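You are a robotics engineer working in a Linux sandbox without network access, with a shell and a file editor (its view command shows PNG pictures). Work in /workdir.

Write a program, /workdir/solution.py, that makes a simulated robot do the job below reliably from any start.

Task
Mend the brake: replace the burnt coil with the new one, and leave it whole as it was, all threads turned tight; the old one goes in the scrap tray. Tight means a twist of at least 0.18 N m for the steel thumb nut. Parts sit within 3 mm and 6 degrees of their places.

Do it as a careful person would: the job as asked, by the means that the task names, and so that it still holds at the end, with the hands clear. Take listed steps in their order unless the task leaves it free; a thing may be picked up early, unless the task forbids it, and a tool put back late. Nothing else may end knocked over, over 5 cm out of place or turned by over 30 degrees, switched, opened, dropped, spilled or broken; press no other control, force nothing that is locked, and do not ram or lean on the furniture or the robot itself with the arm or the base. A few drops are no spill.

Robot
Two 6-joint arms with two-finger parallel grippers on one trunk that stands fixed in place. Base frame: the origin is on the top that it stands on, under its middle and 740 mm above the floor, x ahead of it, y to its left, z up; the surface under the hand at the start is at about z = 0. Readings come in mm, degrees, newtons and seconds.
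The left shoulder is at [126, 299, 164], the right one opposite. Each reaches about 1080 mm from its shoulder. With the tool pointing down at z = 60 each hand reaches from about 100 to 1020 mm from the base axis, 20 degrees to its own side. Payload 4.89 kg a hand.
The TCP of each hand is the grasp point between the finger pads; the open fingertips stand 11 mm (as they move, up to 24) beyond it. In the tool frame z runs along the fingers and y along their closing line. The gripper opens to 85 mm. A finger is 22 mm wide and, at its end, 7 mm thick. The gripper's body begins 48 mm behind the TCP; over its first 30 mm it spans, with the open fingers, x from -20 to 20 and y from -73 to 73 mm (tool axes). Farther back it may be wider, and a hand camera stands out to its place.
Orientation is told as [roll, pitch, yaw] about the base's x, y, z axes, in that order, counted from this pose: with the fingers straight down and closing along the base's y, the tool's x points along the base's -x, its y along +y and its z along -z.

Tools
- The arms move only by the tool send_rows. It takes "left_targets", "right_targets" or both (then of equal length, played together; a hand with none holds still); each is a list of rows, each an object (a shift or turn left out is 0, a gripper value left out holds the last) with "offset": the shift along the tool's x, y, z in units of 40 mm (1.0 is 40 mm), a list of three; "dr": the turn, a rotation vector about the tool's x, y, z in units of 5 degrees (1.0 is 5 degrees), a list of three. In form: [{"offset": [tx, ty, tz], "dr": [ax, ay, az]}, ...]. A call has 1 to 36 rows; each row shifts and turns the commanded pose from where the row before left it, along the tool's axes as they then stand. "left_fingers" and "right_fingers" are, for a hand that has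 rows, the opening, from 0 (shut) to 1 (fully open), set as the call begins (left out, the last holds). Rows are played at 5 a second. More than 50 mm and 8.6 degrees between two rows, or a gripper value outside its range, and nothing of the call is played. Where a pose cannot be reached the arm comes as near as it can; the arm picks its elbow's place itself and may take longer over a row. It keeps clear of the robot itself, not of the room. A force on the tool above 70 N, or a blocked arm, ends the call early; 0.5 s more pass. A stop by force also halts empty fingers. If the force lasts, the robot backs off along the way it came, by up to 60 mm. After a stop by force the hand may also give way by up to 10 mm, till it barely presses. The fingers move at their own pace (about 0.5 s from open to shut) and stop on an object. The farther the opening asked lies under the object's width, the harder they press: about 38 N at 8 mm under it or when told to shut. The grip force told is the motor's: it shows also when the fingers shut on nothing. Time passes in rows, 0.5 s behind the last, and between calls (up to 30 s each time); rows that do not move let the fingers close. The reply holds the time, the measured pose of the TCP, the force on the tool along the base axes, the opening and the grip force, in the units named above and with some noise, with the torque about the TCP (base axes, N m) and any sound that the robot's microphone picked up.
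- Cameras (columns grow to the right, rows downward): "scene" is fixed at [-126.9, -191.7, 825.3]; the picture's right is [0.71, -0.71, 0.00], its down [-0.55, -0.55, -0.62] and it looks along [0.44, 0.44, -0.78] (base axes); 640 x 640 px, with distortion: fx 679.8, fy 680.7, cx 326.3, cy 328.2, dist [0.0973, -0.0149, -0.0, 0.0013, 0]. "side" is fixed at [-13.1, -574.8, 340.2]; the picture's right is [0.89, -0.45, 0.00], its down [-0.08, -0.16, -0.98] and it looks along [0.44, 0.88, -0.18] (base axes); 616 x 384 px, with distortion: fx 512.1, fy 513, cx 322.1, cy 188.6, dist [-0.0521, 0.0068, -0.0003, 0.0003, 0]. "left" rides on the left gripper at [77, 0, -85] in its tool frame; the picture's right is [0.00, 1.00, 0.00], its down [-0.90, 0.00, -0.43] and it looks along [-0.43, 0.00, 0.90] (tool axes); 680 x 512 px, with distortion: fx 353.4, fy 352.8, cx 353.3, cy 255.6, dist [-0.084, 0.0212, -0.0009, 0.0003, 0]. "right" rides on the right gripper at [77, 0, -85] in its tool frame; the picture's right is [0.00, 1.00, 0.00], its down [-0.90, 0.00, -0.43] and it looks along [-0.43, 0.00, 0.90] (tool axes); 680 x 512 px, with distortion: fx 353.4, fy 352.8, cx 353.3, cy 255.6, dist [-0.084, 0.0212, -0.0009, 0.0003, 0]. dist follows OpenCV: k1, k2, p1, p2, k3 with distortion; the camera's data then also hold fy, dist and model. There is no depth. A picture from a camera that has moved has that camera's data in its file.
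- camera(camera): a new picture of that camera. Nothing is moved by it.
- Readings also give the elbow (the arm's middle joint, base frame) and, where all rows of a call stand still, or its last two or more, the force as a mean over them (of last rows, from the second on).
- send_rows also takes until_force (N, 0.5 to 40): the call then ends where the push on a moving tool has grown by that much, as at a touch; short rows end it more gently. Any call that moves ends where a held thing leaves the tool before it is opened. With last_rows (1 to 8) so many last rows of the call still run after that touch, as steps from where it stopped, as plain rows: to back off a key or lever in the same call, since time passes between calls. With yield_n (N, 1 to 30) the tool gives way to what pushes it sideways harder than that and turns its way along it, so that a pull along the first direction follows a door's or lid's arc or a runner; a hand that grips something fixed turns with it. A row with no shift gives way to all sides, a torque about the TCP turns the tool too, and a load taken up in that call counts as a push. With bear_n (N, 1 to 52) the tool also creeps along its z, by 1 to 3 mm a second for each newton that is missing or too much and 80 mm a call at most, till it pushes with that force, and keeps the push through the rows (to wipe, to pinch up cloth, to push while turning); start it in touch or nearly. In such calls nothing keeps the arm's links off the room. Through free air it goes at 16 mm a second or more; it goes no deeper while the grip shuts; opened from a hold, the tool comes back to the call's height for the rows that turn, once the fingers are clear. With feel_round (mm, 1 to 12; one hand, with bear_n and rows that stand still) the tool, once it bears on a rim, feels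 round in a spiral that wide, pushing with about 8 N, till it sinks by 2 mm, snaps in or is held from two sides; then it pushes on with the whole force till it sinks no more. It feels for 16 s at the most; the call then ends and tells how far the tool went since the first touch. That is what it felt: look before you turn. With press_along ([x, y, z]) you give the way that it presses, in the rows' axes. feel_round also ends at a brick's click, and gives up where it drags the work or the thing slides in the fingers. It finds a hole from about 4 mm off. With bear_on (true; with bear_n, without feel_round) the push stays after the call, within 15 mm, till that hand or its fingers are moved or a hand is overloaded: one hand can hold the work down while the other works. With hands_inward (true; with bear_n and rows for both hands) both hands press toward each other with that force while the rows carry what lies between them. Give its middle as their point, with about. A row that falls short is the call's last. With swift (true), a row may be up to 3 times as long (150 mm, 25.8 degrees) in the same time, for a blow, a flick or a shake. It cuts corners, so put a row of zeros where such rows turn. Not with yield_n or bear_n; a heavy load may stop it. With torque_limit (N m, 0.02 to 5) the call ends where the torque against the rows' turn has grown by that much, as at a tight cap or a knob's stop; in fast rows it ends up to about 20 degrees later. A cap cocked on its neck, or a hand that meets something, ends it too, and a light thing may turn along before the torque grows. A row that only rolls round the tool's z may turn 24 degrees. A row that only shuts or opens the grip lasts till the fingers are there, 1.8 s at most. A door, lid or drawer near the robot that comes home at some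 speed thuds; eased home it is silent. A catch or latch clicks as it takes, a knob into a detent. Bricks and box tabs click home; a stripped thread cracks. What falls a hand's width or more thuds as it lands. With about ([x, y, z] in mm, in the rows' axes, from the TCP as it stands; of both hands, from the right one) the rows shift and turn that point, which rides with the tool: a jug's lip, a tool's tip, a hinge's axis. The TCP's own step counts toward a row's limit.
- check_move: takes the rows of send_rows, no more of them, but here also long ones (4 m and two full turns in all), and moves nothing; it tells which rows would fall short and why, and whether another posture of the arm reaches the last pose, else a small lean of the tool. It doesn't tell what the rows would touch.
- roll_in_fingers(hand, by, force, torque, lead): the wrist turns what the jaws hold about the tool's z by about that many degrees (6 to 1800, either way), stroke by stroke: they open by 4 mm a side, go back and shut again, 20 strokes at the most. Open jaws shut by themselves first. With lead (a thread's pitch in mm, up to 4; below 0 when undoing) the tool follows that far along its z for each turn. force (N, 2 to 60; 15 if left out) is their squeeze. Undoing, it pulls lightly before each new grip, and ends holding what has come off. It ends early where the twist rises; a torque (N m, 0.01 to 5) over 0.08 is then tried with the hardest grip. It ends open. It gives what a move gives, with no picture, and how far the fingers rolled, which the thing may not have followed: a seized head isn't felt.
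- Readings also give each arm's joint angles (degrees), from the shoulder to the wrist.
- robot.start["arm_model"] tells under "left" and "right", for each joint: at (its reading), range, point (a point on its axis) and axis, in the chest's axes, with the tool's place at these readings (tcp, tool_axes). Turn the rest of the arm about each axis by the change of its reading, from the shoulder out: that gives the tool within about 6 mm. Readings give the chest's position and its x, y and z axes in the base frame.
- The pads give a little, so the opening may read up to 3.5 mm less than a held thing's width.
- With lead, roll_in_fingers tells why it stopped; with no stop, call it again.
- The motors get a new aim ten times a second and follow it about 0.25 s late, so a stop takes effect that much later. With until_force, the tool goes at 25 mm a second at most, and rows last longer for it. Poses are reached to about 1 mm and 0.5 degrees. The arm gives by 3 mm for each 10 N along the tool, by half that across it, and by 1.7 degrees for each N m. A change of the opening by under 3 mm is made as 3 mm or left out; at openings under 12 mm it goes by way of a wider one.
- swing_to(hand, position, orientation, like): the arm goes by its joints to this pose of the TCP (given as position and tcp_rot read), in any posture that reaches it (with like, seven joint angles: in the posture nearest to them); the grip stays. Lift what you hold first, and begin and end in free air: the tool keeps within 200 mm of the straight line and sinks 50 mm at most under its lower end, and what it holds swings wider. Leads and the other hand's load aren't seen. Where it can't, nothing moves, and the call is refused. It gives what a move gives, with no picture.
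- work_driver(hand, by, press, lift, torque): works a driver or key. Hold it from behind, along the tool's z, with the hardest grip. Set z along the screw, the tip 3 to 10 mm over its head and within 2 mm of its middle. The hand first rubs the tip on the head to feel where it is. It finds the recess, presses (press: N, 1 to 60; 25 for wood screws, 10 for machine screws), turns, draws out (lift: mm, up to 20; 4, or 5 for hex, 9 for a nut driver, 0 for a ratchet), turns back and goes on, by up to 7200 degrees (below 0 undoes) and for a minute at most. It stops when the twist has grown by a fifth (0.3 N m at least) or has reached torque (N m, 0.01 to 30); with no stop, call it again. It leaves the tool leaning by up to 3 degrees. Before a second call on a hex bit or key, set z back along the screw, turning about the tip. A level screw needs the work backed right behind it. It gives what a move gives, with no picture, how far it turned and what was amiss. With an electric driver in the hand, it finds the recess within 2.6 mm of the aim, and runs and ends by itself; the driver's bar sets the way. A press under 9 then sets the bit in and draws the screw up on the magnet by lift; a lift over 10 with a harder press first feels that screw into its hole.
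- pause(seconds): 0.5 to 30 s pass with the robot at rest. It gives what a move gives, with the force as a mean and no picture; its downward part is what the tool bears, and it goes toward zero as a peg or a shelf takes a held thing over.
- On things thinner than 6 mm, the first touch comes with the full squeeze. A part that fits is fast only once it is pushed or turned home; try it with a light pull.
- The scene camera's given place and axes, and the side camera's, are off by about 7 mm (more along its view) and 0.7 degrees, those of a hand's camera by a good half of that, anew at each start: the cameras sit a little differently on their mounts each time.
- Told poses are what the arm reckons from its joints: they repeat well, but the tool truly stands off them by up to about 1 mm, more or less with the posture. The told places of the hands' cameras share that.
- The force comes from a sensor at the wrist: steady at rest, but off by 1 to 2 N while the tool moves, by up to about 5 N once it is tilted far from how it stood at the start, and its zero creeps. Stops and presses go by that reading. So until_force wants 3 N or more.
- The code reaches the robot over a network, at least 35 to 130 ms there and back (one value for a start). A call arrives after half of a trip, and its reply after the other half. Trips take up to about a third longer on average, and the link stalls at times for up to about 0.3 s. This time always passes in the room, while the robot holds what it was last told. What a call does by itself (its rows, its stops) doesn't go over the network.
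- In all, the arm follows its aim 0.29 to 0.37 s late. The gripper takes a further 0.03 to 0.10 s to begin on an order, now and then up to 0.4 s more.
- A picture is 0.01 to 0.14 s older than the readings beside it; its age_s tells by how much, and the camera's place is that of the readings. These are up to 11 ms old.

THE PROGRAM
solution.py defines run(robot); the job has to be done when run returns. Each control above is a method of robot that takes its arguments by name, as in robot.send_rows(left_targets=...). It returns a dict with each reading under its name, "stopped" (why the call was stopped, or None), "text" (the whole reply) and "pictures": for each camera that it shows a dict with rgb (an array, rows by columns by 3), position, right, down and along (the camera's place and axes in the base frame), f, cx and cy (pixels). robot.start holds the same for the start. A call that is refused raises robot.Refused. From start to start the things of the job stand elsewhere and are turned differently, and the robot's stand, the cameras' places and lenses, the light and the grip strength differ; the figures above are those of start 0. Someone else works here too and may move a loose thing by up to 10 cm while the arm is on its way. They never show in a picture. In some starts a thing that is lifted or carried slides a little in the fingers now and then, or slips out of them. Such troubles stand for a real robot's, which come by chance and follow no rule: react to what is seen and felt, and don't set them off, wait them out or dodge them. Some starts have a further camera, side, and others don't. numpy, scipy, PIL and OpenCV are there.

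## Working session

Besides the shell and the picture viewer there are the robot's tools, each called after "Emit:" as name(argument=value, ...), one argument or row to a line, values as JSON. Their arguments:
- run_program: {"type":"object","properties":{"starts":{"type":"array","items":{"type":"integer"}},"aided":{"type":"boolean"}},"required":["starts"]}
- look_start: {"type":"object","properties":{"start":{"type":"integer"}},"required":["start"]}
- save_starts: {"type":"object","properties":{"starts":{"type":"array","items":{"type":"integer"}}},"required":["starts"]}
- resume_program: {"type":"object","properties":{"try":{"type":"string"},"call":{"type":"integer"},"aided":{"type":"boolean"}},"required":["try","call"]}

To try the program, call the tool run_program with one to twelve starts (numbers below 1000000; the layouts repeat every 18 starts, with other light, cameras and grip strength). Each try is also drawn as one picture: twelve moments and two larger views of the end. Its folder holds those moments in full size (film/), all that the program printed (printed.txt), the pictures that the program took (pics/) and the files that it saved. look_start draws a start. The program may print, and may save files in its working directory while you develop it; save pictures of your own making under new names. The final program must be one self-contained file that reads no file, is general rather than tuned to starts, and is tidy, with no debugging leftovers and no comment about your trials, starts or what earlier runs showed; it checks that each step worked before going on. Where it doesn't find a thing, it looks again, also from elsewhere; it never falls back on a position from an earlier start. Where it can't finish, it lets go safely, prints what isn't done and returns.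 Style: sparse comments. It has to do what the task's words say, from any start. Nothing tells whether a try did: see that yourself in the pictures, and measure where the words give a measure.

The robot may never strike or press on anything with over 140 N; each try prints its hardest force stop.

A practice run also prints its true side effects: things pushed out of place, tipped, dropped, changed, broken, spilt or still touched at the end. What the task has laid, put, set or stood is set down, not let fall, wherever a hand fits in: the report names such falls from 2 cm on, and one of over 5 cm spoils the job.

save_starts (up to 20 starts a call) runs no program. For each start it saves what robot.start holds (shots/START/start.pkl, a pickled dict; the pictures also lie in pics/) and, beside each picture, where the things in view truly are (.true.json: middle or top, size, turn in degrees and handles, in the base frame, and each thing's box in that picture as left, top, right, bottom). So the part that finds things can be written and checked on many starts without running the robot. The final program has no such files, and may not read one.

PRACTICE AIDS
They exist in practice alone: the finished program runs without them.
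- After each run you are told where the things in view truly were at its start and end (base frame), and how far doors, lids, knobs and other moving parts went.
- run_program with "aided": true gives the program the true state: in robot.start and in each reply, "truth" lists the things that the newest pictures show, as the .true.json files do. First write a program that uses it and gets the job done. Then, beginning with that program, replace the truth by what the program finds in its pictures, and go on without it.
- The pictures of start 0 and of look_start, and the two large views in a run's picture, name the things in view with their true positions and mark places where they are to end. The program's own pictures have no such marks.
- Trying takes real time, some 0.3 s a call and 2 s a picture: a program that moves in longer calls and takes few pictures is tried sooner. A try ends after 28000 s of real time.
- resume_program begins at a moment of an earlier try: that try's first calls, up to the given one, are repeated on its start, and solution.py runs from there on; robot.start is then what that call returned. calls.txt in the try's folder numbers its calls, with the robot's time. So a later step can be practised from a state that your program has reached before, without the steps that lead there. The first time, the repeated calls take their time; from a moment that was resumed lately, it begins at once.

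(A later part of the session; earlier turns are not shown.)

Emit:
run_program(
  starts=[2,3,4,6,7,8,12],
  aided=true,
)

```text
start 2: the program ran to its end; ended at 161 s after 95 calls; force stops 0; side effects: sb nut is still touched; picture: runs/018_start2/film.png
truly, at the start (base frame, mm): spool brake body middle [225.0, 50.0, 43.0], turned -90.0 degrees; new coil middle [94.0, 276.0, 15.0], turned 46.0 degrees; steel coil shell middle [225.0, 50.0, 37.0], turned -90.0 degrees; lined brake disc middle [225.0, 50.0, 60.0], turned -90.0 degrees; orange brake bridge middle [225.0, 50.0, 73.0], turned -90.0 degrees; steel thumb nut middle [225.0, 105.0, 86.0], turned -90.0 degrees; steel thumb nut middle [225.0, -5.0, 86.0], turned -90.0 degrees; scrap tray top [170.0, -148.0, 4.0], turned -80.0 degrees; leaflet middle [631.0, 43.0, 133.0], turned -96.0 degrees; scrap tray middle [170.0, -148.0, 14.0], turned -80.0 degrees
truly, at the end (base frame, mm): spool brake body middle [225.0, 50.0, 43.0], turned -90.0 degrees; new coil middle [94.0, 276.0, 15.0], turned 46.0 degrees; steel coil shell middle [225.0, 50.0, 37.0], turned -90.0 degrees; lined brake disc middle [225.0, 50.0, 60.0], turned -90.0 degrees; orange brake bridge middle [225.0, 50.0, 73.0], turned -90.0 degrees; steel thumb nut middle [230.0, 90.0, 118.0], turned -52.0 degrees; steel thumb nut middle [225.0, -5.0, 86.0], turned -90.0 degrees; scrap tray top [170.0, -148.0, 4.0], turned -80.0 degrees; scrap tray middle [170.0, -148.0, 14.0], turned -80.0 degrees; leaflet middle [631.0, 43.0, 133.0], turned -96.0 degrees
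CRASH

start 3: the program ran to its end; ended at 591 s after 371 calls; force stops 0; side effects: sb burnt was dropped, not set down; picture: runs/018_start3/film.png
truly, at the start (base frame, mm): spool brake body middle [275.0, 100.0, 43.0], turned -90.0 degrees; new coil middle [304.0, 238.0, 15.0], turned 22.0 degrees; steel coil shell middle [275.0, 100.0, 37.0], turned -90.0 degrees; lined brake disc middle [275.0, 100.0, 60.0], turned -90.0 degrees; orange brake bridge middle [275.0, 100.0, 73.0], turned -90.0 degrees; steel thumb nut middle [275.0, 155.0, 86.0], turned -90.0 degrees; steel thumb nut middle [275.0, 45.0, 86.0], turned -90.0 degrees; scrap tray top [225.0, -79.0, 4.0], turned -68.0 degrees; leaflet middle [587.0, 145.0, 133.0], turned -108.0 degrees
truly, at the end (base frame, mm):

start 4: the program ran to its end; ended at 665 s after 432 calls; force stops 0; side effects: sb nut on the floor; sb burnt was dropped, not set down; picture: runs/018_start4/film.png
truly, at the start (base frame, mm): spool brake body middle [225.0, 50.0, 43.0], turned -90.0 degrees; new coil middle [282.0, 265.0, 15.0], turned 91.0 degrees; steel coil shell middle [225.0, 50.0, 37.0], turned -90.0 degrees; lined brake disc middle [225.0, 50.0, 60.0], turned -90.0 degrees; orange brake bridge middle [225.0, 50.0, 73.0], turned -90.0 degrees; steel thumb nut middle [225.0, 105.0, 86.0], turned -90.0 degrees; steel thumb nut middle [225.0, -5.0, 86.0], turned -90.0 degrees; scrap tray top [163.0, -154.0, 4.0], turned -115.0 degrees; leaflet middle [536.0, 189.0, 133.0], turned -93.0 degrees
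truly, at the end (base frame, mm): spool brake body middle [225.0, 50.0, 43.0], turned -90.0 degrees; new coil middle [120.0, 54.0, 15.0], turned 115.0 degrees; steel coil shell middle [211.0, 116.0, 37.0], turned -48.0 degrees; lined brake disc middle [138.0, 139.0, 6.0], turned -29.0 degrees; orange brake bridge middle [337.0, 68.0, 5.0], turned -125.0 degrees; steel thumb nut middle [347.0, -194.0, 8.0], turned 78.0 degrees; burnt coil middle [75.0, 5.0, 24.0], turned -56.0 degrees; scrap tray top [163.0, -154.0, 4.0], turned -115.0 degrees; leaflet middle [536.0, 189.0, 133.0], turned -93.0 degrees

start 6: the program ran to its end; ended at 764 s after 447 calls; force stops 0; side effects: sb burnt was dropped, not set down; picture: runs/018_start6/film.png
truly, at the start (base frame, mm): spool brake body middle [225.0, 150.0, 43.0], turned -90.0 degrees; new coil middle [213.0, 296.0, 15.0], turned 19.0 degrees; steel coil shell middle [225.0, 150.0, 37.0], turned -90.0 degrees; lined brake disc middle [225.0, 150.0, 60.0], turned -90.0 degrees; orange brake bridge middle [225.0, 150.0, 73.0], turned -90.0 degrees; steel thumb nut middle [225.0, 205.0, 86.0], turned -90.0 degrees; steel thumb nut middle [225.0, 95.0, 86.0], turned -90.0 degrees; scrap tray top [323.0, -54.0, 4.0], turned -59.0 degrees; scrap tray middle [323.0, -54.0, 14.0], turned -59.0 degrees; leaflet middle [592.0, 201.0, 133.0], turned -107.0 degrees
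truly, at the end (base frame, mm): spool brake body middle [225.0, 150.0, 43.0], turned -90.0 degrees; new coil middle [215.0, 294.0, 15.0], turned 12.0 degrees; steel coil shell middle [223.0, 151.0, 37.0], turned -60.0 degrees; lined brake disc middle [327.0, 198.0, 6.0], turned -145.0 degrees; orange brake bridge middle [280.0, 112.0, 25.0], turned 177.0 degrees; steel thumb nut middle [418.0, 229.0, 8.0], turned -157.0 degrees; steel thumb nut middle [317.0, 89.0, 8.0], turned 139.0 degrees; burnt coil middle [135.0, 193.0, 15.0], turned -10.0 degrees; scrap tray top [330.0, -68.0, 4.0], turned -62.0 degrees; leaflet middle [592.0, 201.0, 133.0], turned -107.0 degrees; scrap tray middle [330.0, -68.0, 14.0], turned -62.0 degrees

start 7: the program ran to its end; ended at 563 s after 311 calls; force stops 0; side effects: sb shell on the floor; sb burnt was dropped, not set down; picture: runs/018_start7/film.png
truly, at the start (base frame, mm): spool brake body middle [275.0, 200.0, 43.0], turned -90.0 degrees; new coil middle [175.0, 289.0, 15.0], turned 66.0 degrees; steel coil shell middle [275.0, 200.0, 37.0], turned -90.0 degrees; lined brake disc middle [275.0, 200.0, 60.0], turned -90.0 degrees; orange brake bridge middle [275.0, 200.0, 73.0], turned -90.0 degrees; steel thumb nut middle [275.0, 255.0, 86.0], turned -90.0 degrees; steel thumb nut middle [275.0, 145.0, 86.0], turned -90.0 degrees; scrap tray top [345.0, -68.0, 4.0], turned -101.0 degrees; leaflet middle [652.0, 102.0, 133.0], turned -73.0 degrees; scrap tray middle [345.0, -68.0, 14.0], turned -101.0 degrees
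truly, at the end (base frame, mm):

start 8: the program ran to its end; ended at 312 s after 169 calls; force stops 0; side effects: sb nut is still touched; picture: runs/018_start8/film.png
truly, at the start (base frame, mm): spool brake body middle [225.0, 200.0, 43.0], turned -90.0 degrees; new coil middle [387.0, 266.0, 15.0], turned 48.0 degrees; steel coil shell middle [225.0, 200.0, 37.0], turned -90.0 degrees; lined brake disc middle [225.0, 200.0, 60.0], turned -90.0 degrees; orange brake bridge middle [225.0, 200.0, 73.0], turned -90.0 degrees; steel thumb nut middle [225.0, 255.0, 86.0], turned -90.0 degrees; steel thumb nut middle [225.0, 145.0, 86.0], turned -90.0 degrees; scrap tray top [185.0, -7.0, 4.0], turned -64.0 degrees; leaflet middle [554.0, 317.0, 133.0], turned -93.0 degrees; scrap tray middle [185.0, -7.0, 14.0], turned -64.0 degrees
truly, at the end (base frame, mm): spool brake body middle [225.0, 200.0, 43.0], turned -90.0 degrees; new coil middle [387.0, 266.0, 15.0], turned 48.0 degrees; steel coil shell middle [225.0, 200.0, 37.0], turned -90.0 degrees; lined brake disc middle [225.0, 200.0, 60.0], turned -90.0 degrees; orange brake bridge middle [225.0, 200.0, 73.0], turned -90.0 degrees; steel thumb nut middle [245.0, 255.0, 31.0], turned 89.0 degrees; steel thumb nut middle [212.0, 142.0, 121.0], turned 71.0 degrees; scrap tray top [185.0, -7.0, 4.0], turned -64.0 degrees; scrap tray middle [185.0, -7.0, 14.0], turned -64.0 degrees; leaflet middle [554.0, 317.0, 133.0], turned -93.0 degrees
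CRASH

start 12: the program ran to its end; ended at 601 s after 415 calls; force stops 0; side effects: sb nut on the floor; sb burnt was dropped, not set down; picture: runs/018_start12/film.png
truly, at the start (base frame, mm): spool brake body middle [225.0, 150.0, 43.0], turned -90.0 degrees; new coil middle [293.0, 265.0, 15.0], turned -77.0 degrees; steel coil shell middle [225.0, 150.0, 37.0], turned -90.0 degrees; lined brake disc middle [225.0, 150.0, 60.0], turned -90.0 degrees; orange brake bridge middle [225.0, 150.0, 73.0], turned -90.0 degrees; steel thumb nut middle [225.0, 205.0, 86.0], turned -90.0 degrees; steel thumb nut middle [225.0, 95.0, 86.0], turned -90.0 degrees; scrap tray top [345.0, -58.0, 4.0], turned -90.0 degrees; leaflet middle [614.0, 47.0, 133.0], turned -82.0 degrees; scrap tray middle [345.0, -58.0, 14.0], turned -90.0 degrees
truly, at the end (base frame, mm): spool brake body middle [225.0, 150.0, 43.0], turned -90.0 degrees; new coil middle [301.0, 28.0, 23.0], turned -101.0 degrees; steel coil shell middle [54.0, 97.0, 17.0], turned -103.0 degrees; lined brake disc middle [323.0, 142.0, 12.0], turned -133.0 degrees; orange brake bridge middle [378.0, 171.0, 5.0], turned -180.0 degrees; steel thumb nut middle [354.0, 116.0, 8.0], turned 71.0 degrees; burnt coil middle [372.0, 176.0, 25.0], turned -112.0 degrees; scrap tray top [346.0, -62.0, 4.0], turned -89.0 degrees; leaflet middle [614.0, 47.0, 133.0], turned -82.0 degrees; scrap tray middle [346.0, -62.0, 14.0], turned -89.0 degrees
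```

```bash
cd /workdir && cat build.sh && wc -l src/*.py && cat src/1_arm.py
```

```text
#!/bin/sh
# usage: build.sh [dev [extra files]]
cd /workdir
if [ "$1" = dev ]; then shift; cat src/1_arm.py src/2_vision.py src/3_job.py "$@" src/dev_hooks.py > solution.py
else cat src/1_arm.py src/2_vision.py src/3_job.py > solution.py; fi
python -c "import ast;ast.parse(open('solution.py').read())"
  207 src/1_arm.py
  324 src/2_vision.py
  557 src/3_job.py
   84 src/dev_hooks.py
  447 src/old_job1.py
   20 src/t_reach.py
   18 src/t_survey.py
   36 src/x.py
 1693 total
"""Replace the burnt coil of the spool brake, working with the right arm and its hand camera."""
from contextlib import suppress
from functools import partial
from itertools import chain

import cv2
import numpy as np
from scipy.optimize import least_squares
from scipy.spatial.transform import Rotation

FULL_OPEN = 85.0
DOWN = np.diag([-1.0, 1.0, -1.0])
UP = np.array([0.0, 0.0, 1.0])


class Trouble(Exception):
    """A step did not work."""


class Dropped(Trouble):
    """The held part has left the fingers."""


class BadGrip(Trouble):
    """The held part has to be set down and gripped anew."""


def tool_axes(angles):
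    return Rotation.from_euler("xyz", angles, degrees=True).as_matrix() @ DOWN


def turned(yaw):
    c, s = np.cos(np.radians(yaw)), np.sin(np.radians(yaw))
    return np.array([[c, -s, 0.0], [s, c, 0.0], [0.0, 0.0, 1.0]])


def upright(yaw):
    return np.array([0.0, 0.0, yaw])


def at_height(point, z):
    return np.array([point[0], point[1], z], float)


def gap(a, b):
    return float(np.hypot(a[0] - b[0], a[1] - b[1]))


def wrap(angle, period=360.0):
    return (angle + period / 2) % period - period / 2


def best(scored):
    return max(scored, key=lambda item: item[0])


def tip_reach(width):
    """How far the fingertips stand beyond the TCP at this opening."""
    return 24.2 - 57.1 * (1 - np.cos(np.arcsin(width / 114.2 - 0.103)))


class Pose:
    def __init__(self, place, axes=np.eye(3)):
        self.place, self.axes = np.array(place, float), np.array(axes, float)

    def __matmul__(self, other):
        return Pose(self.apply(other.place), self.axes @ other.axes)

    def apply(self, points):
        return np.asarray(points, float) @ self.axes.T + self.place

    def inverse(self):
        return Pose(-self.axes.T @ self.place, self.axes.T)

    def nudged(self, change):
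        """Shifted (mm) and turned about its origin (degrees), both along the outer axes."""
        turn = cv2.Rodrigues(np.radians(np.asarray(change[3:], float)))[0]
        return Pose(self.place + change[:3], turn @ self.axes)

    @property
    def yaw(self):
        return float(np.degrees(np.arctan2(self.axes[1, 0], self.axes[0, 0])))

    @property
    def tilt(self):
        return float(np.degrees(np.arccos(np.clip(self.axes[2, 2], -1, 1))))


class Arm:
    """One arm. Rows add to the commanded pose, which is kept here with an unwrapped yaw."""

    def __init__(self, robot, hand):
        self.robot, self.hand, self.state = robot, hand, robot.start
        model = robot.start["arm_model"][hand]
        self.foot = np.array(model["point"][0][:2]) + robot.start["chest position"][:2]
        self.sense = np.sign(model["axis"][0][2])
        self.sync()

    def read(self, name):
        return np.array(self.state[f"{self.hand}_{name}"], float)

    @property
    def width(self):
        return float(self.read("grip_width"))

    @property
    def pose(self):
        return Pose(self.read("position"), tool_axes(self.read("tcp_rot")))

    @property
    def yaw(self):
        return self.angles[2]

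    @property
    def heading(self):
        """The yaw at which the wrist is in the middle of its range."""
        return self.sense * self.read("joint angles")[0]

    def sync(self):
        self.place, self.angles = self.read("position"), self.read("tcp_rot")
        rough = self.heading - self.sense * self.read("joint angles")[6]
        self.angles[2] = rough + wrap(self.angles[2] - rough)
        self.doubt = 1.0

    @staticmethod
    def rows(start, end, step, turn):
        shift, swing = end[0] - start[0], end[1] - start[1]
        count = max(1, int(np.ceil(max(np.linalg.norm(shift) / step, np.linalg.norm(swing) / turn))))
        axes = [tool_axes(start[1] + swing * k / count) for k in range(count + 1)]
        return [{"offset": (a.T @ shift / count / 40).tolist(),
                 "dr": (Rotation.from_matrix(a.T @ b).as_rotvec(degrees=True) / 5).tolist()}
                for a, b in zip(axes, axes[1:])]

    def reaches(self, *stops):
        """Whether the arm can go through these (place, angles) in turn."""
        path = [(self.place, self.angles)] + [(np.array(p, float), np.array(a, float)) for p, a in stops]
        for scale in (1, 2, 4, 8):
            rows = [row for a, b in zip(path, path[1:]) for row in self.rows(a, b, 30 * scale, 10 * scale)]
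            if len(rows) <= 36:
                break
        try:
            reply = self.robot.check_move(**{f"{self.hand}_targets": rows})
        except self.robot.Refused:
            return False
        return "every row is in reach" in reply["text"]

    def attempt(self, place=None, angles=None, step=40, turn=8, width=None, rest=0, **feel):
        """Moves in a straight line. Returns None, or what ended the move early."""
        start = (self.place.copy(), self.angles.copy())
        end = (start[0] if place is None else np.array(place, float),
               start[1] if angles is None else np.array(angles, float))
        rows = self.rows(start, end, step, turn) + [{}] * rest
        if width is not None:
            feel[f"{self.hand}_fingers"] = float(np.clip(width / FULL_OPEN, 0, 1))
        for first in range(0, len(rows), 36):
            self.state = self.robot.send_rows(**{f"{self.hand}_targets": rows[first:first + 36]}, **feel)
            cause = self.cause()
            if cause == "touch" and np.any(end[0] != start[0]):
                line = end[0] - start[0]
                part = np.clip((self.read("position") - start[0]) @ line / (line @ line), 0, 1)
                self.place, self.angles = start[0] + part * line, start[1] + part * (end[1] - start[1])
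            elif cause:
                self.sync()
            if cause:
                return cause
        self.place, self.angles = end[0].copy(), end[1].copy()
        if np.linalg.norm(end[0] - start[0]) > 15:
            self.refine()
        return None

    def refine(self):
        """Each longer move tells a little more of where the commanded pose lies."""
        error = self.read("position") - self.place
        if np.linalg.norm(error) > 3:
            self.sync()
            return
        gain = self.doubt / (self.doubt + 1)
        self.place[:2] += gain * error[:2]
        self.doubt = self.doubt * (1 - gain) + 0.003

    def cause(self):
        stopped = self.state["stopped"] or ""
        if "as much as was asked" in stopped:
            return "touch"
        if "torque grew" in stopped:
            return "twist"
        if "left the tool" in stopped:
            return "dropped"
        if stopped:
            return stopped
        return "out of reach" if "out of reach" in self.state["text"] else None

    def feel_round(self, reach):
        self.state = self.robot.send_rows(**{f"{self.hand}_targets": [{}] * 3}, bear_n=8, feel_round=reach)
        self.sync()

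    def swing(self, place, yaw):
        self.state = self.robot.swing_to(hand=self.hand, position=[float(v) for v in place],
                                         orientation=[0.0, 0.0, float(wrap(yaw))])
        self.sync()

    def roll(self, by, torque):
        self.state = self.robot.roll_in_fingers(hand=self.hand, by=by, force=30, torque=torque, lead=1.0)
        self.sync()
        return "rose to the torque asked" in self.state["text"]
```

```bash
cd /workdir && cat src/2_vision.py
```

```text
def arc(x, y, z, radius, count, span=(0, 360)):
    """Points of a level circle, each with its outward normal."""
    a = np.radians(span[0] + (span[1] - span[0]) * (np.arange(count) + 0.5) / count)
    normal = np.c_[np.cos(a), np.sin(a), 0 * a]
    return np.c_[normal * radius + [x, y, z], normal]


def line(a, b, z, count):
    """Points of a level line whose outside lies to its right, each with that normal."""
    a, b = np.array(a, float), np.array(b, float)
    along = (b - a) / np.linalg.norm(b - a)
    points = a + (b - a) * np.linspace(0, 1, count)[:, None]
    return np.c_[points, np.full(count, z), np.tile([along[1], -along[0], 0], (count, 1))]


def oblong(half_x, half_y, z, count):
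    x, y = half_x - 4, half_y - 4
    return np.vstack([line((-x, -half_y), (x, -half_y), z, count), line((half_x, -y), (half_x, y), z, count),
                      line((x, half_y), (-x, half_y), z, count), line((-half_x, y), (-half_x, -y), z, count)])


class Shape:
    """The edges of a part: the outline of its top, holes in it, and the foot of its wall."""

    def __init__(self, height, outline, holes, face=None, crease=True):
        self.height, self.outline, self.holes, self.face, self.crease = height, outline, holes, face, crease

    def edges(self, camera, foot=True):
        """Points and tangents that show from this place, in the part's frame."""
        facing = ((camera - self.outline[:, :3]) * self.outline[:, 3:]).sum(1) > 0
        low = self.outline[facing] * [1, 1, 0, 1, 1, 1]
        top = self.outline if self.crease else self.outline[~facing]
        curves = np.vstack([top, self.holes] + ([low] if foot or not self.crease else []))
        return curves[:, :3], np.cross(UP, curves[:, 3:])

    def corners(self):
        return np.vstack([self.outline[:, :3], self.outline[:, :3] * [1, 1, 0]])


def ring(radius, bore, height):
    return Shape(height, arc(0, 0, height, radius, 48), arc(0, 0, height, bore, 24 if bore < 20 else 48),
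                 arc(0, 0, height, (radius + bore) / 2, 24)[:, :3])


STUD_X, STUD_TOP, PIN_TOP = 55.0, 86.0, 74.0
TRAY_HALF, TRAY_HEIGHT, TRAY_FLOOR = np.array([65.0, 60.0]), 28.0, 4.0
NUT = ring(13.1, 3.4, 16)
DISC = ring(26.9, 5.0, 12)
SHELL = ring(28.4, 24.8, 34)
COIL = ring(24.1, 10.4, 30)
BRIDGE = Shape(
    10,
    np.vstack([arc(55, 0, 10, 12, 20, (-115, 115)), arc(-55, 0, 10, 12, 20, (65, 295))]
              + [line((x - 16, -9.6), (x + 16, -9.6), 10, 10) for x in (-27.5, 27.5)]
              + [line((x + 16, 9.6), (x - 16, 9.6), 10, 10) for x in (-27.5, 27.5)]),
    np.vstack([arc(-55, 0, 10, 4.3, 16), arc(0, 0, 10, 4.7, 16), arc(55, 0, 10, 4.3, 16)]),
    np.vstack([line((12, 0), (42, 0), 10, 10), line((-12, 0), (-42, 0), 10, 10)])[:, :3], crease=False)
SCREWS = [arc(x, y, 10.5, r, n) for x in (-87, 87) for y in (-47, 47) for r, n in ((4.8, 14), (2.4, 10))]
PLATE = Shape(7.5, oblong(94.9, 54.9, 7.5, 16), np.vstack(SCREWS), crease=False)
BRAKE = Shape(7.5, PLATE.outline,
              np.vstack(SCREWS + [arc(x, 0, 94, r, n) for x in (-STUD_X, STUD_X) for r, n in ((13.1, 40), (3.3, 20))]),
              crease=False)

# Rough tests on colours that are scaled so that the bench reads BENCH.
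BENCH = np.array([52.0, 100.0, 68.0])
COLOURS = {
    "bench": lambda r, g, b: (g > 1.4 * r) & (g > 1.18 * b) & (g > 38),
    "orange": lambda r, g, b: (r > 1.5 * g) & (g > 1.5 * b) & (r > 95),
    "red": lambda r, g, b: (r > 2.2 * g) & (b > 0.7 * g) & (r > 60),
    "white": lambda r, g, b: (g > 115) & (r > 0.85 * g) & (b > 0.7 * g) & (r < 1.3 * g),
    "brown": lambda r, g, b: (r > 1.25 * g) & (g > 1.2 * b) & (r < 190),
    "burnt": lambda r, g, b: (r > 0.95 * g) & (g < 100) & (r < 1.9 * g) & (b > 0.6 * g),
    "steel": lambda r, g, b: (r > 0.72 * g) & (r < 1.25 * g) & (b > 0.75 * g) & (g > 35),
}


def sample(image, pixels):
    flat = np.ascontiguousarray(pixels, np.float32).reshape(-1, 1, 2)
    parts = [cv2.remap(image, flat[k:k + 30000], None, cv2.INTER_LINEAR) for k in range(0, len(flat), 30000)]
    return np.concatenate(parts).reshape(pixels.shape[:-1] + image.shape[2:])


class View:
    """A picture of a hand camera; `error` is how the camera sits off its told place."""

    def __init__(self, picture, tool, width, error):
        self.lens = picture
        axes = Rotation.from_matrix(np.array([picture["right"], picture["down"], picture["along"]]).T)
        self.told, self.tool = Pose(picture["position"], axes.as_matrix()), tool
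        self.correct(error)
        self.hidden = np.ones(picture["rgb"].shape[:2], np.uint8)
        self.hidden[4:-4, 4:-4] = 0
        tip = tip_reach(width)
        for side in (-1, 1):
            for xs, ys, zs in (((-13, 13), (width / 2 - 1, width / 2 + 11), (-30, tip + 1)),
                               ((-19, 19), (width / 2, width / 2 + 36), (-45, tip - 40)),
                               ((-21, 21), (0, 60), (-55, -45))):
                self.hide(tool.apply([(x, side * y, z) for x in xs for y in ys for z in zs]))
        raw = cv2.GaussianBlur(picture["rgb"].astype(np.float32), (0, 0), 0.8)
        green = (raw[..., 1] > 1.25 * raw[..., 0]) & (raw[..., 1] > 1.1 * raw[..., 2]) & (self.hidden == 0)
        gain = BENCH / np.median(raw[green], axis=0) if green.mean() > 0.03 else np.ones(3)
        self.image = raw * gain.astype(np.float32)
        self.dx = cv2.Sobel(self.image, -1, 1, 0, ksize=3) / 8
        self.dy = cv2.Sobel(self.image, -1, 0, 1, ksize=3) / 8
        field = np.dstack([(self.dx ** 2 - self.dy ** 2).sum(2), 2 * (self.dx * self.dy).sum(2)])
        field /= np.linalg.norm(field, axis=2, keepdims=True) + 16
        self.field = cv2.GaussianBlur(field, (0, 0), 0.8)

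    def correct(self, error):
        self.camera = self.told @ Pose(np.zeros(3)).nudged(error)

    def hide(self, points):
        cv2.fillConvexPoly(self.hidden, cv2.convexHull(self.project(points).astype(np.int32)), 1)

    def project(self, points):
        q = (np.asarray(points, float) - self.camera.place) @ self.camera.axes
        depth = np.maximum(q[..., 2], 1.0)
        x, y = np.clip(q[..., 0] / depth, -2, 2), np.clip(q[..., 1] / depth, -2, 2)
        k1, k2, p1, p2, k3 = self.lens["dist"]
        r2 = x * x + y * y
        k = 1 + r2 * (k1 + r2 * (k2 + r2 * k3))
        return np.stack([self.lens["f"] * (x * k + 2 * p1 * x * y + p2 * (r2 + 2 * x * x)) + self.lens["cx"],
                         self.lens["fy"] * (y * k + p1 * (r2 + 2 * y * y) + 2 * p2 * x * y) + self.lens["cy"]], -1)

    def shows(self, pixels):
        return sample((1 - self.hidden).astype(np.float32), pixels) > 0.99

    def has_colour(self, colour, points):
        """For each point: whether it has that colour, and whether it is in view."""
        pixels = self.project(points)
        seen = self.shows(pixels)
        return COLOURS[colour](*np.moveaxis(sample(self.image, pixels), -1, 0)) & seen, seen

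    def colour_share(self, colour, points):
        match, seen = self.has_colour(colour, points)
        return match.sum(-1) / np.maximum(seen.sum(-1), 0.5 * seen.shape[-1])

    def normals(self, points, tangents):
        pixels = self.project(points)
        along = self.project(points + 0.1 * tangents) - pixels
        along /= np.linalg.norm(along, axis=-1, keepdims=True) + 1e-9
        return pixels, np.stack([along[..., 1], -along[..., 0]], -1)

    def agreement(self, points, tangents):
        """How well the picture's edges run along these curves, from about 0 to 1."""
        pixels, n = self.normals(points, tangents)
        field, seen = sample(self.field, pixels), self.shows(pixels)
        votes = field[..., 0] * (n[..., 0] ** 2 - n[..., 1] ** 2) + field[..., 1] * 2 * n[..., 0] * n[..., 1]
        return (votes * seen).sum(-1) / np.maximum(seen.sum(-1), 0.7 * seen.shape[-1])

    def trace(self, points, tangents, reach):
        """The nearest strong edge across each curve point: its pixel, normal and weight."""
        pixels, n = self.normals(points, tangents)
        steps = np.arange(-reach, reach + 0.01, 0.5)
        across = pixels[:, None] + steps[:, None] * n[:, None]
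        slope = np.linalg.norm(sample(self.dx, across) * n[:, None, :1] + sample(self.dy, across) * n[:, None, 1:], axis=2)
        peaks = np.zeros(slope.shape, bool)
        peaks[:, 1:-1] = (slope[:, 1:-1] >= slope[:, 2:]) & (slope[:, 1:-1] > slope[:, :-2])
        i = np.arange(len(pixels))
        k = np.argmax(peaks * slope * np.exp(-0.5 * (steps / reach) ** 2), 1).clip(1, len(steps) - 2)
        before, here, after = slope[i, k - 1], slope[i, k], slope[i, k + 1]
        offset = steps[k] + 0.25 * np.clip((before - after) / np.minimum(before - 2 * here + after, -1e-6), -2, 2)
        weight = peaks[i, k] * (here > 3) * self.shows(pixels) * np.minimum(here / 10, 1)
        return pixels + offset[:, None] * n, n, weight

    def curves(self, shape, pose, foot=True):
        points, tangents = shape.edges(pose.inverse().apply(self.camera.place), foot)
        return pose.apply(points), tangents @ pose.axes.T

    def score(self, shape, pose):
        return float(self.agreement(*self.curves(shape, pose, foot=False)))


class Marks:
    """The edges of a gripped part that would move in the picture if it slid, kept in the tool's frame."""

    def __init__(self, view, shape, pose):
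        points, tangents = view.curves(shape, pose, foot=False)
        across = np.abs(tangents @ view.tool.axes[:, 1]) > 0.6
        points, tangents = points[across], tangents[across]
        trials = points + np.linspace(-1, 1, 21)[:, None, None] * np.cross(tangents, pose.axes[:, 2])
        scores = np.array([view.agreement(trial[:, None], tangents[:, None]) for trial in trials])
        clear = scores.max(0) >= min(0.5, np.median(scores.max(0)))
        self.points = view.tool.inverse().apply(trials[scores.argmax(0), np.arange(len(points))][clear])
        self.tangents = tangents[clear] @ view.tool.axes
        self.first = self.likeness(view)

    def likeness(self, view):
        points = view.tool.apply(self.points + np.linspace(-0.75, 0.75, 7)[:, None, None] * UP)
        return view.agreement(points, self.tangents @ view.tool.axes.T).max()

    def match(self, view):
        return self.likeness(view) > 0.5 * self.first


def fit(views, shape, pose, freedom, error=None, reaches=(4, 3, 2, 1.5)):
    """Draws a part's pose onto the edges in the views; given `error`, the camera's seat as well."""
    spread = np.r_[freedom, [] if error is None else [5, 5, 8, 0.7, 0.7, 0.7]] + 1e-4
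    x = np.r_[np.zeros(6), [] if error is None else error]

    def placed(x):
        if error is not None:
            for view in views:
                view.correct(x[6:])
        return pose.nudged(x[:6])

    for reach in reaches:
        now, found = placed(x), []
        for view in views:
            points, tangents = view.curves(shape, now)
            found.append((view, now.inverse().apply(points), *view.trace(points, tangents, reach)))

        def misses(u):
            now = placed(u * spread)
            off = np.concatenate([((view.project(now.apply(points)) - pixels) * n).sum(1) * weight
                                  for view, points, pixels, n, weight in found]) / (reach / 4)
            return np.r_[np.sign(off) * np.sqrt(np.log1p(off ** 2)) * 0.5, u]

        x = least_squares(misses, x / spread, diff_step=None, max_nfev=6).x * spread
    return placed(x) if error is None else (placed(x), x[6:])


def grid(centre, reach, pitch, z):
    steps = np.arange(-reach, reach + 0.01, pitch)
    x, y = np.meshgrid(centre[0] + steps, centre[1] + steps, indexing="ij")
    return np.dstack([x, y, np.full_like(x, z)])


def best_shifts(view, shape, pose, shifts, count=1):
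    """The shifts of the pose, well apart, at which the part's edges agree best with the view."""
    points, tangents = view.curves(shape, pose, foot=False)
    scores = np.concatenate([view.agreement(points + shifts[k:k + 2000, None], tangents)
                             for k in range(0, len(shifts), 2000)])
    found = []
    while len(found) < count and scores.max() > -1:
        k = np.argmax(scores)
        found.append((float(scores[k]), Pose(pose.place + shifts[k], pose.axes)))
        scores[np.linalg.norm(shifts - shifts[k], axis=1) < 6] = -1
    return found


def patches(view, colour, z, centre, reach, least):
    """Patches of one colour on a level plane, as (middle, length, width, direction), largest first."""
    plane = grid(centre, reach, 1.5, z)
    mask = view.has_colour(colour, plane)[0].astype(np.uint8)
    mask = cv2.morphologyEx(mask, cv2.MORPH_CLOSE, np.ones((3, 3), np.uint8))
    count, labels, stats, _ = cv2.connectedComponentsWithStats(cv2.morphologyEx(mask, cv2.MORPH_OPEN, np.ones((2, 2), np.uint8)))
    found = []
    for k in sorted(range(1, count), key=lambda k: -stats[k, cv2.CC_STAT_AREA]):
        if stats[k, cv2.CC_STAT_AREA] * 1.5 ** 2 > least:
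            middle, (a, b), direction = cv2.minAreaRect(plane[labels == k][:, :2].astype(np.float32))
            found.append((np.array(middle), max(a, b), min(a, b), wrap(direction + (90 if b > a else 0), 180)))
    return found


def find_ring(view, shape, colour, z, centre, reach):
    """Round parts that stand at height z, as (score, pose), best first."""
    pitch = max(0.8, (view.camera.place[2] - z - shape.height) / view.lens["f"] * 1.5)
    places = grid(centre, reach, pitch, z).reshape(-1, 3)
    for probe in (shape.face[::8], shape.face[::2]):
        if len(places):
            places = places[view.colour_share(colour, places[:, None] + probe) > 0.45]
    if not len(places):
        return []
    found = []
    for score, pose in best_shifts(view, shape, Pose(at_height(centre, z)), places - at_height(centre, z), 5):
        if score > 0.3:
            pose = fit([view], shape, pose, [3, 3, 0, 0, 0, 0], reaches=(2.5, 1.5))
            if view.colour_share(colour, pose.apply(shape.face)) > 0.6:
                found.append((view.score(shape, pose), pose))
    return sorted(found, key=lambda item: -item[0])


def find_long(view, shape, z, top, centre, reach, slack):
    """The bridge, or the brake that bears it, as (score, pose), best first."""
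    found = []
    for middle, length, width, direction in patches(view, "orange", top, centre, reach, 600)[:4]:
        if length < 55 or length > 190:
            continue
        along = turned(direction)
        spare = slack + max(0.0, 134 - length) / 2
        shifts = np.array([along @ (u, v, 0) for u in np.arange(-spare, spare, 1.25) for v in np.arange(-slack, slack, 1.25)])
        trials = [best_shifts(view, shape, Pose(at_height(middle, z), turned(direction + turn)), shifts)[0]
                  for turn in np.arange(-7.5, 7.6, 1.5)]
        pose = fit([view], shape, best(trials)[1], [3, 3, 0, 0, 0, 2])
        found.append((view.score(shape, pose), pose))
    return sorted(found, key=lambda item: -item[0])


def calibrate(views, pose, error):
    """The brake's pose and the camera's seat, from views at several turns of the wrist."""
    marks = BRAKE.holes[::6, :3]
    shifts = grid((0, 0), 14, 0.8, 0).reshape(-1, 3)
    spread = np.array([8, 8, 1, 0.1, 0.1, 2, 5, 5, 8, 0.7, 0.7, 0.7])
    pixels = []
    for view in views:
        starts = [best_shifts(view, BRAKE, pose.nudged([0, 0, rise, 0, 0, 0]), shifts)[0] for rise in (-6, -3, 0, 3, 6)]
        seen = fit([view], BRAKE, best(starts)[1], [3, 3, 5, 0.7, 0.7, 1])
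        pixels.append(view.project(seen.apply(marks)))

    def misses(u):
        x = u * spread
        for view in views:
            view.correct(x[6:])
        off = [view.project(pose.nudged(x[:6]).apply(marks)) - seen for view, seen in zip(views, pixels)]
        return np.r_[np.ravel(off), u]

    x = least_squares(misses, np.r_[np.zeros(6), error] / spread, loss="soft_l1").x * spread
    return fit(views, BRAKE, pose.nudged(x[:6]), [3, 3, 1, 0.1, 0.1, 1], x[6:], (3, 2, 1.5))


def find_tray(view, z, centre, reach):
    """The red tray, as (score, pose): red along its walls, and none around them."""
    plane = grid(centre, reach + 100, 3, z + TRAY_HEIGHT)
    red, seen = view.has_colour("red", plane)
    votes = 2.0 * red - seen
    around, found = grid((0, 0), 99, 3, 0), []
    for yaw in range(-90, 90, 4):
        outside = (np.abs(around @ turned(yaw))[..., :2] - TRAY_HALF).max(2)
        pattern = -np.sign(outside) * (np.abs(outside) < 14)
        match = cv2.filter2D(votes, -1, pattern / (pattern > 0).sum() / 2, borderType=cv2.BORDER_CONSTANT)
        k = np.unravel_index(np.argmax(match), match.shape)
        found.append((float(match[k]), Pose(at_height(plane[k], z), turned(yaw))))
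    return best(found)
```

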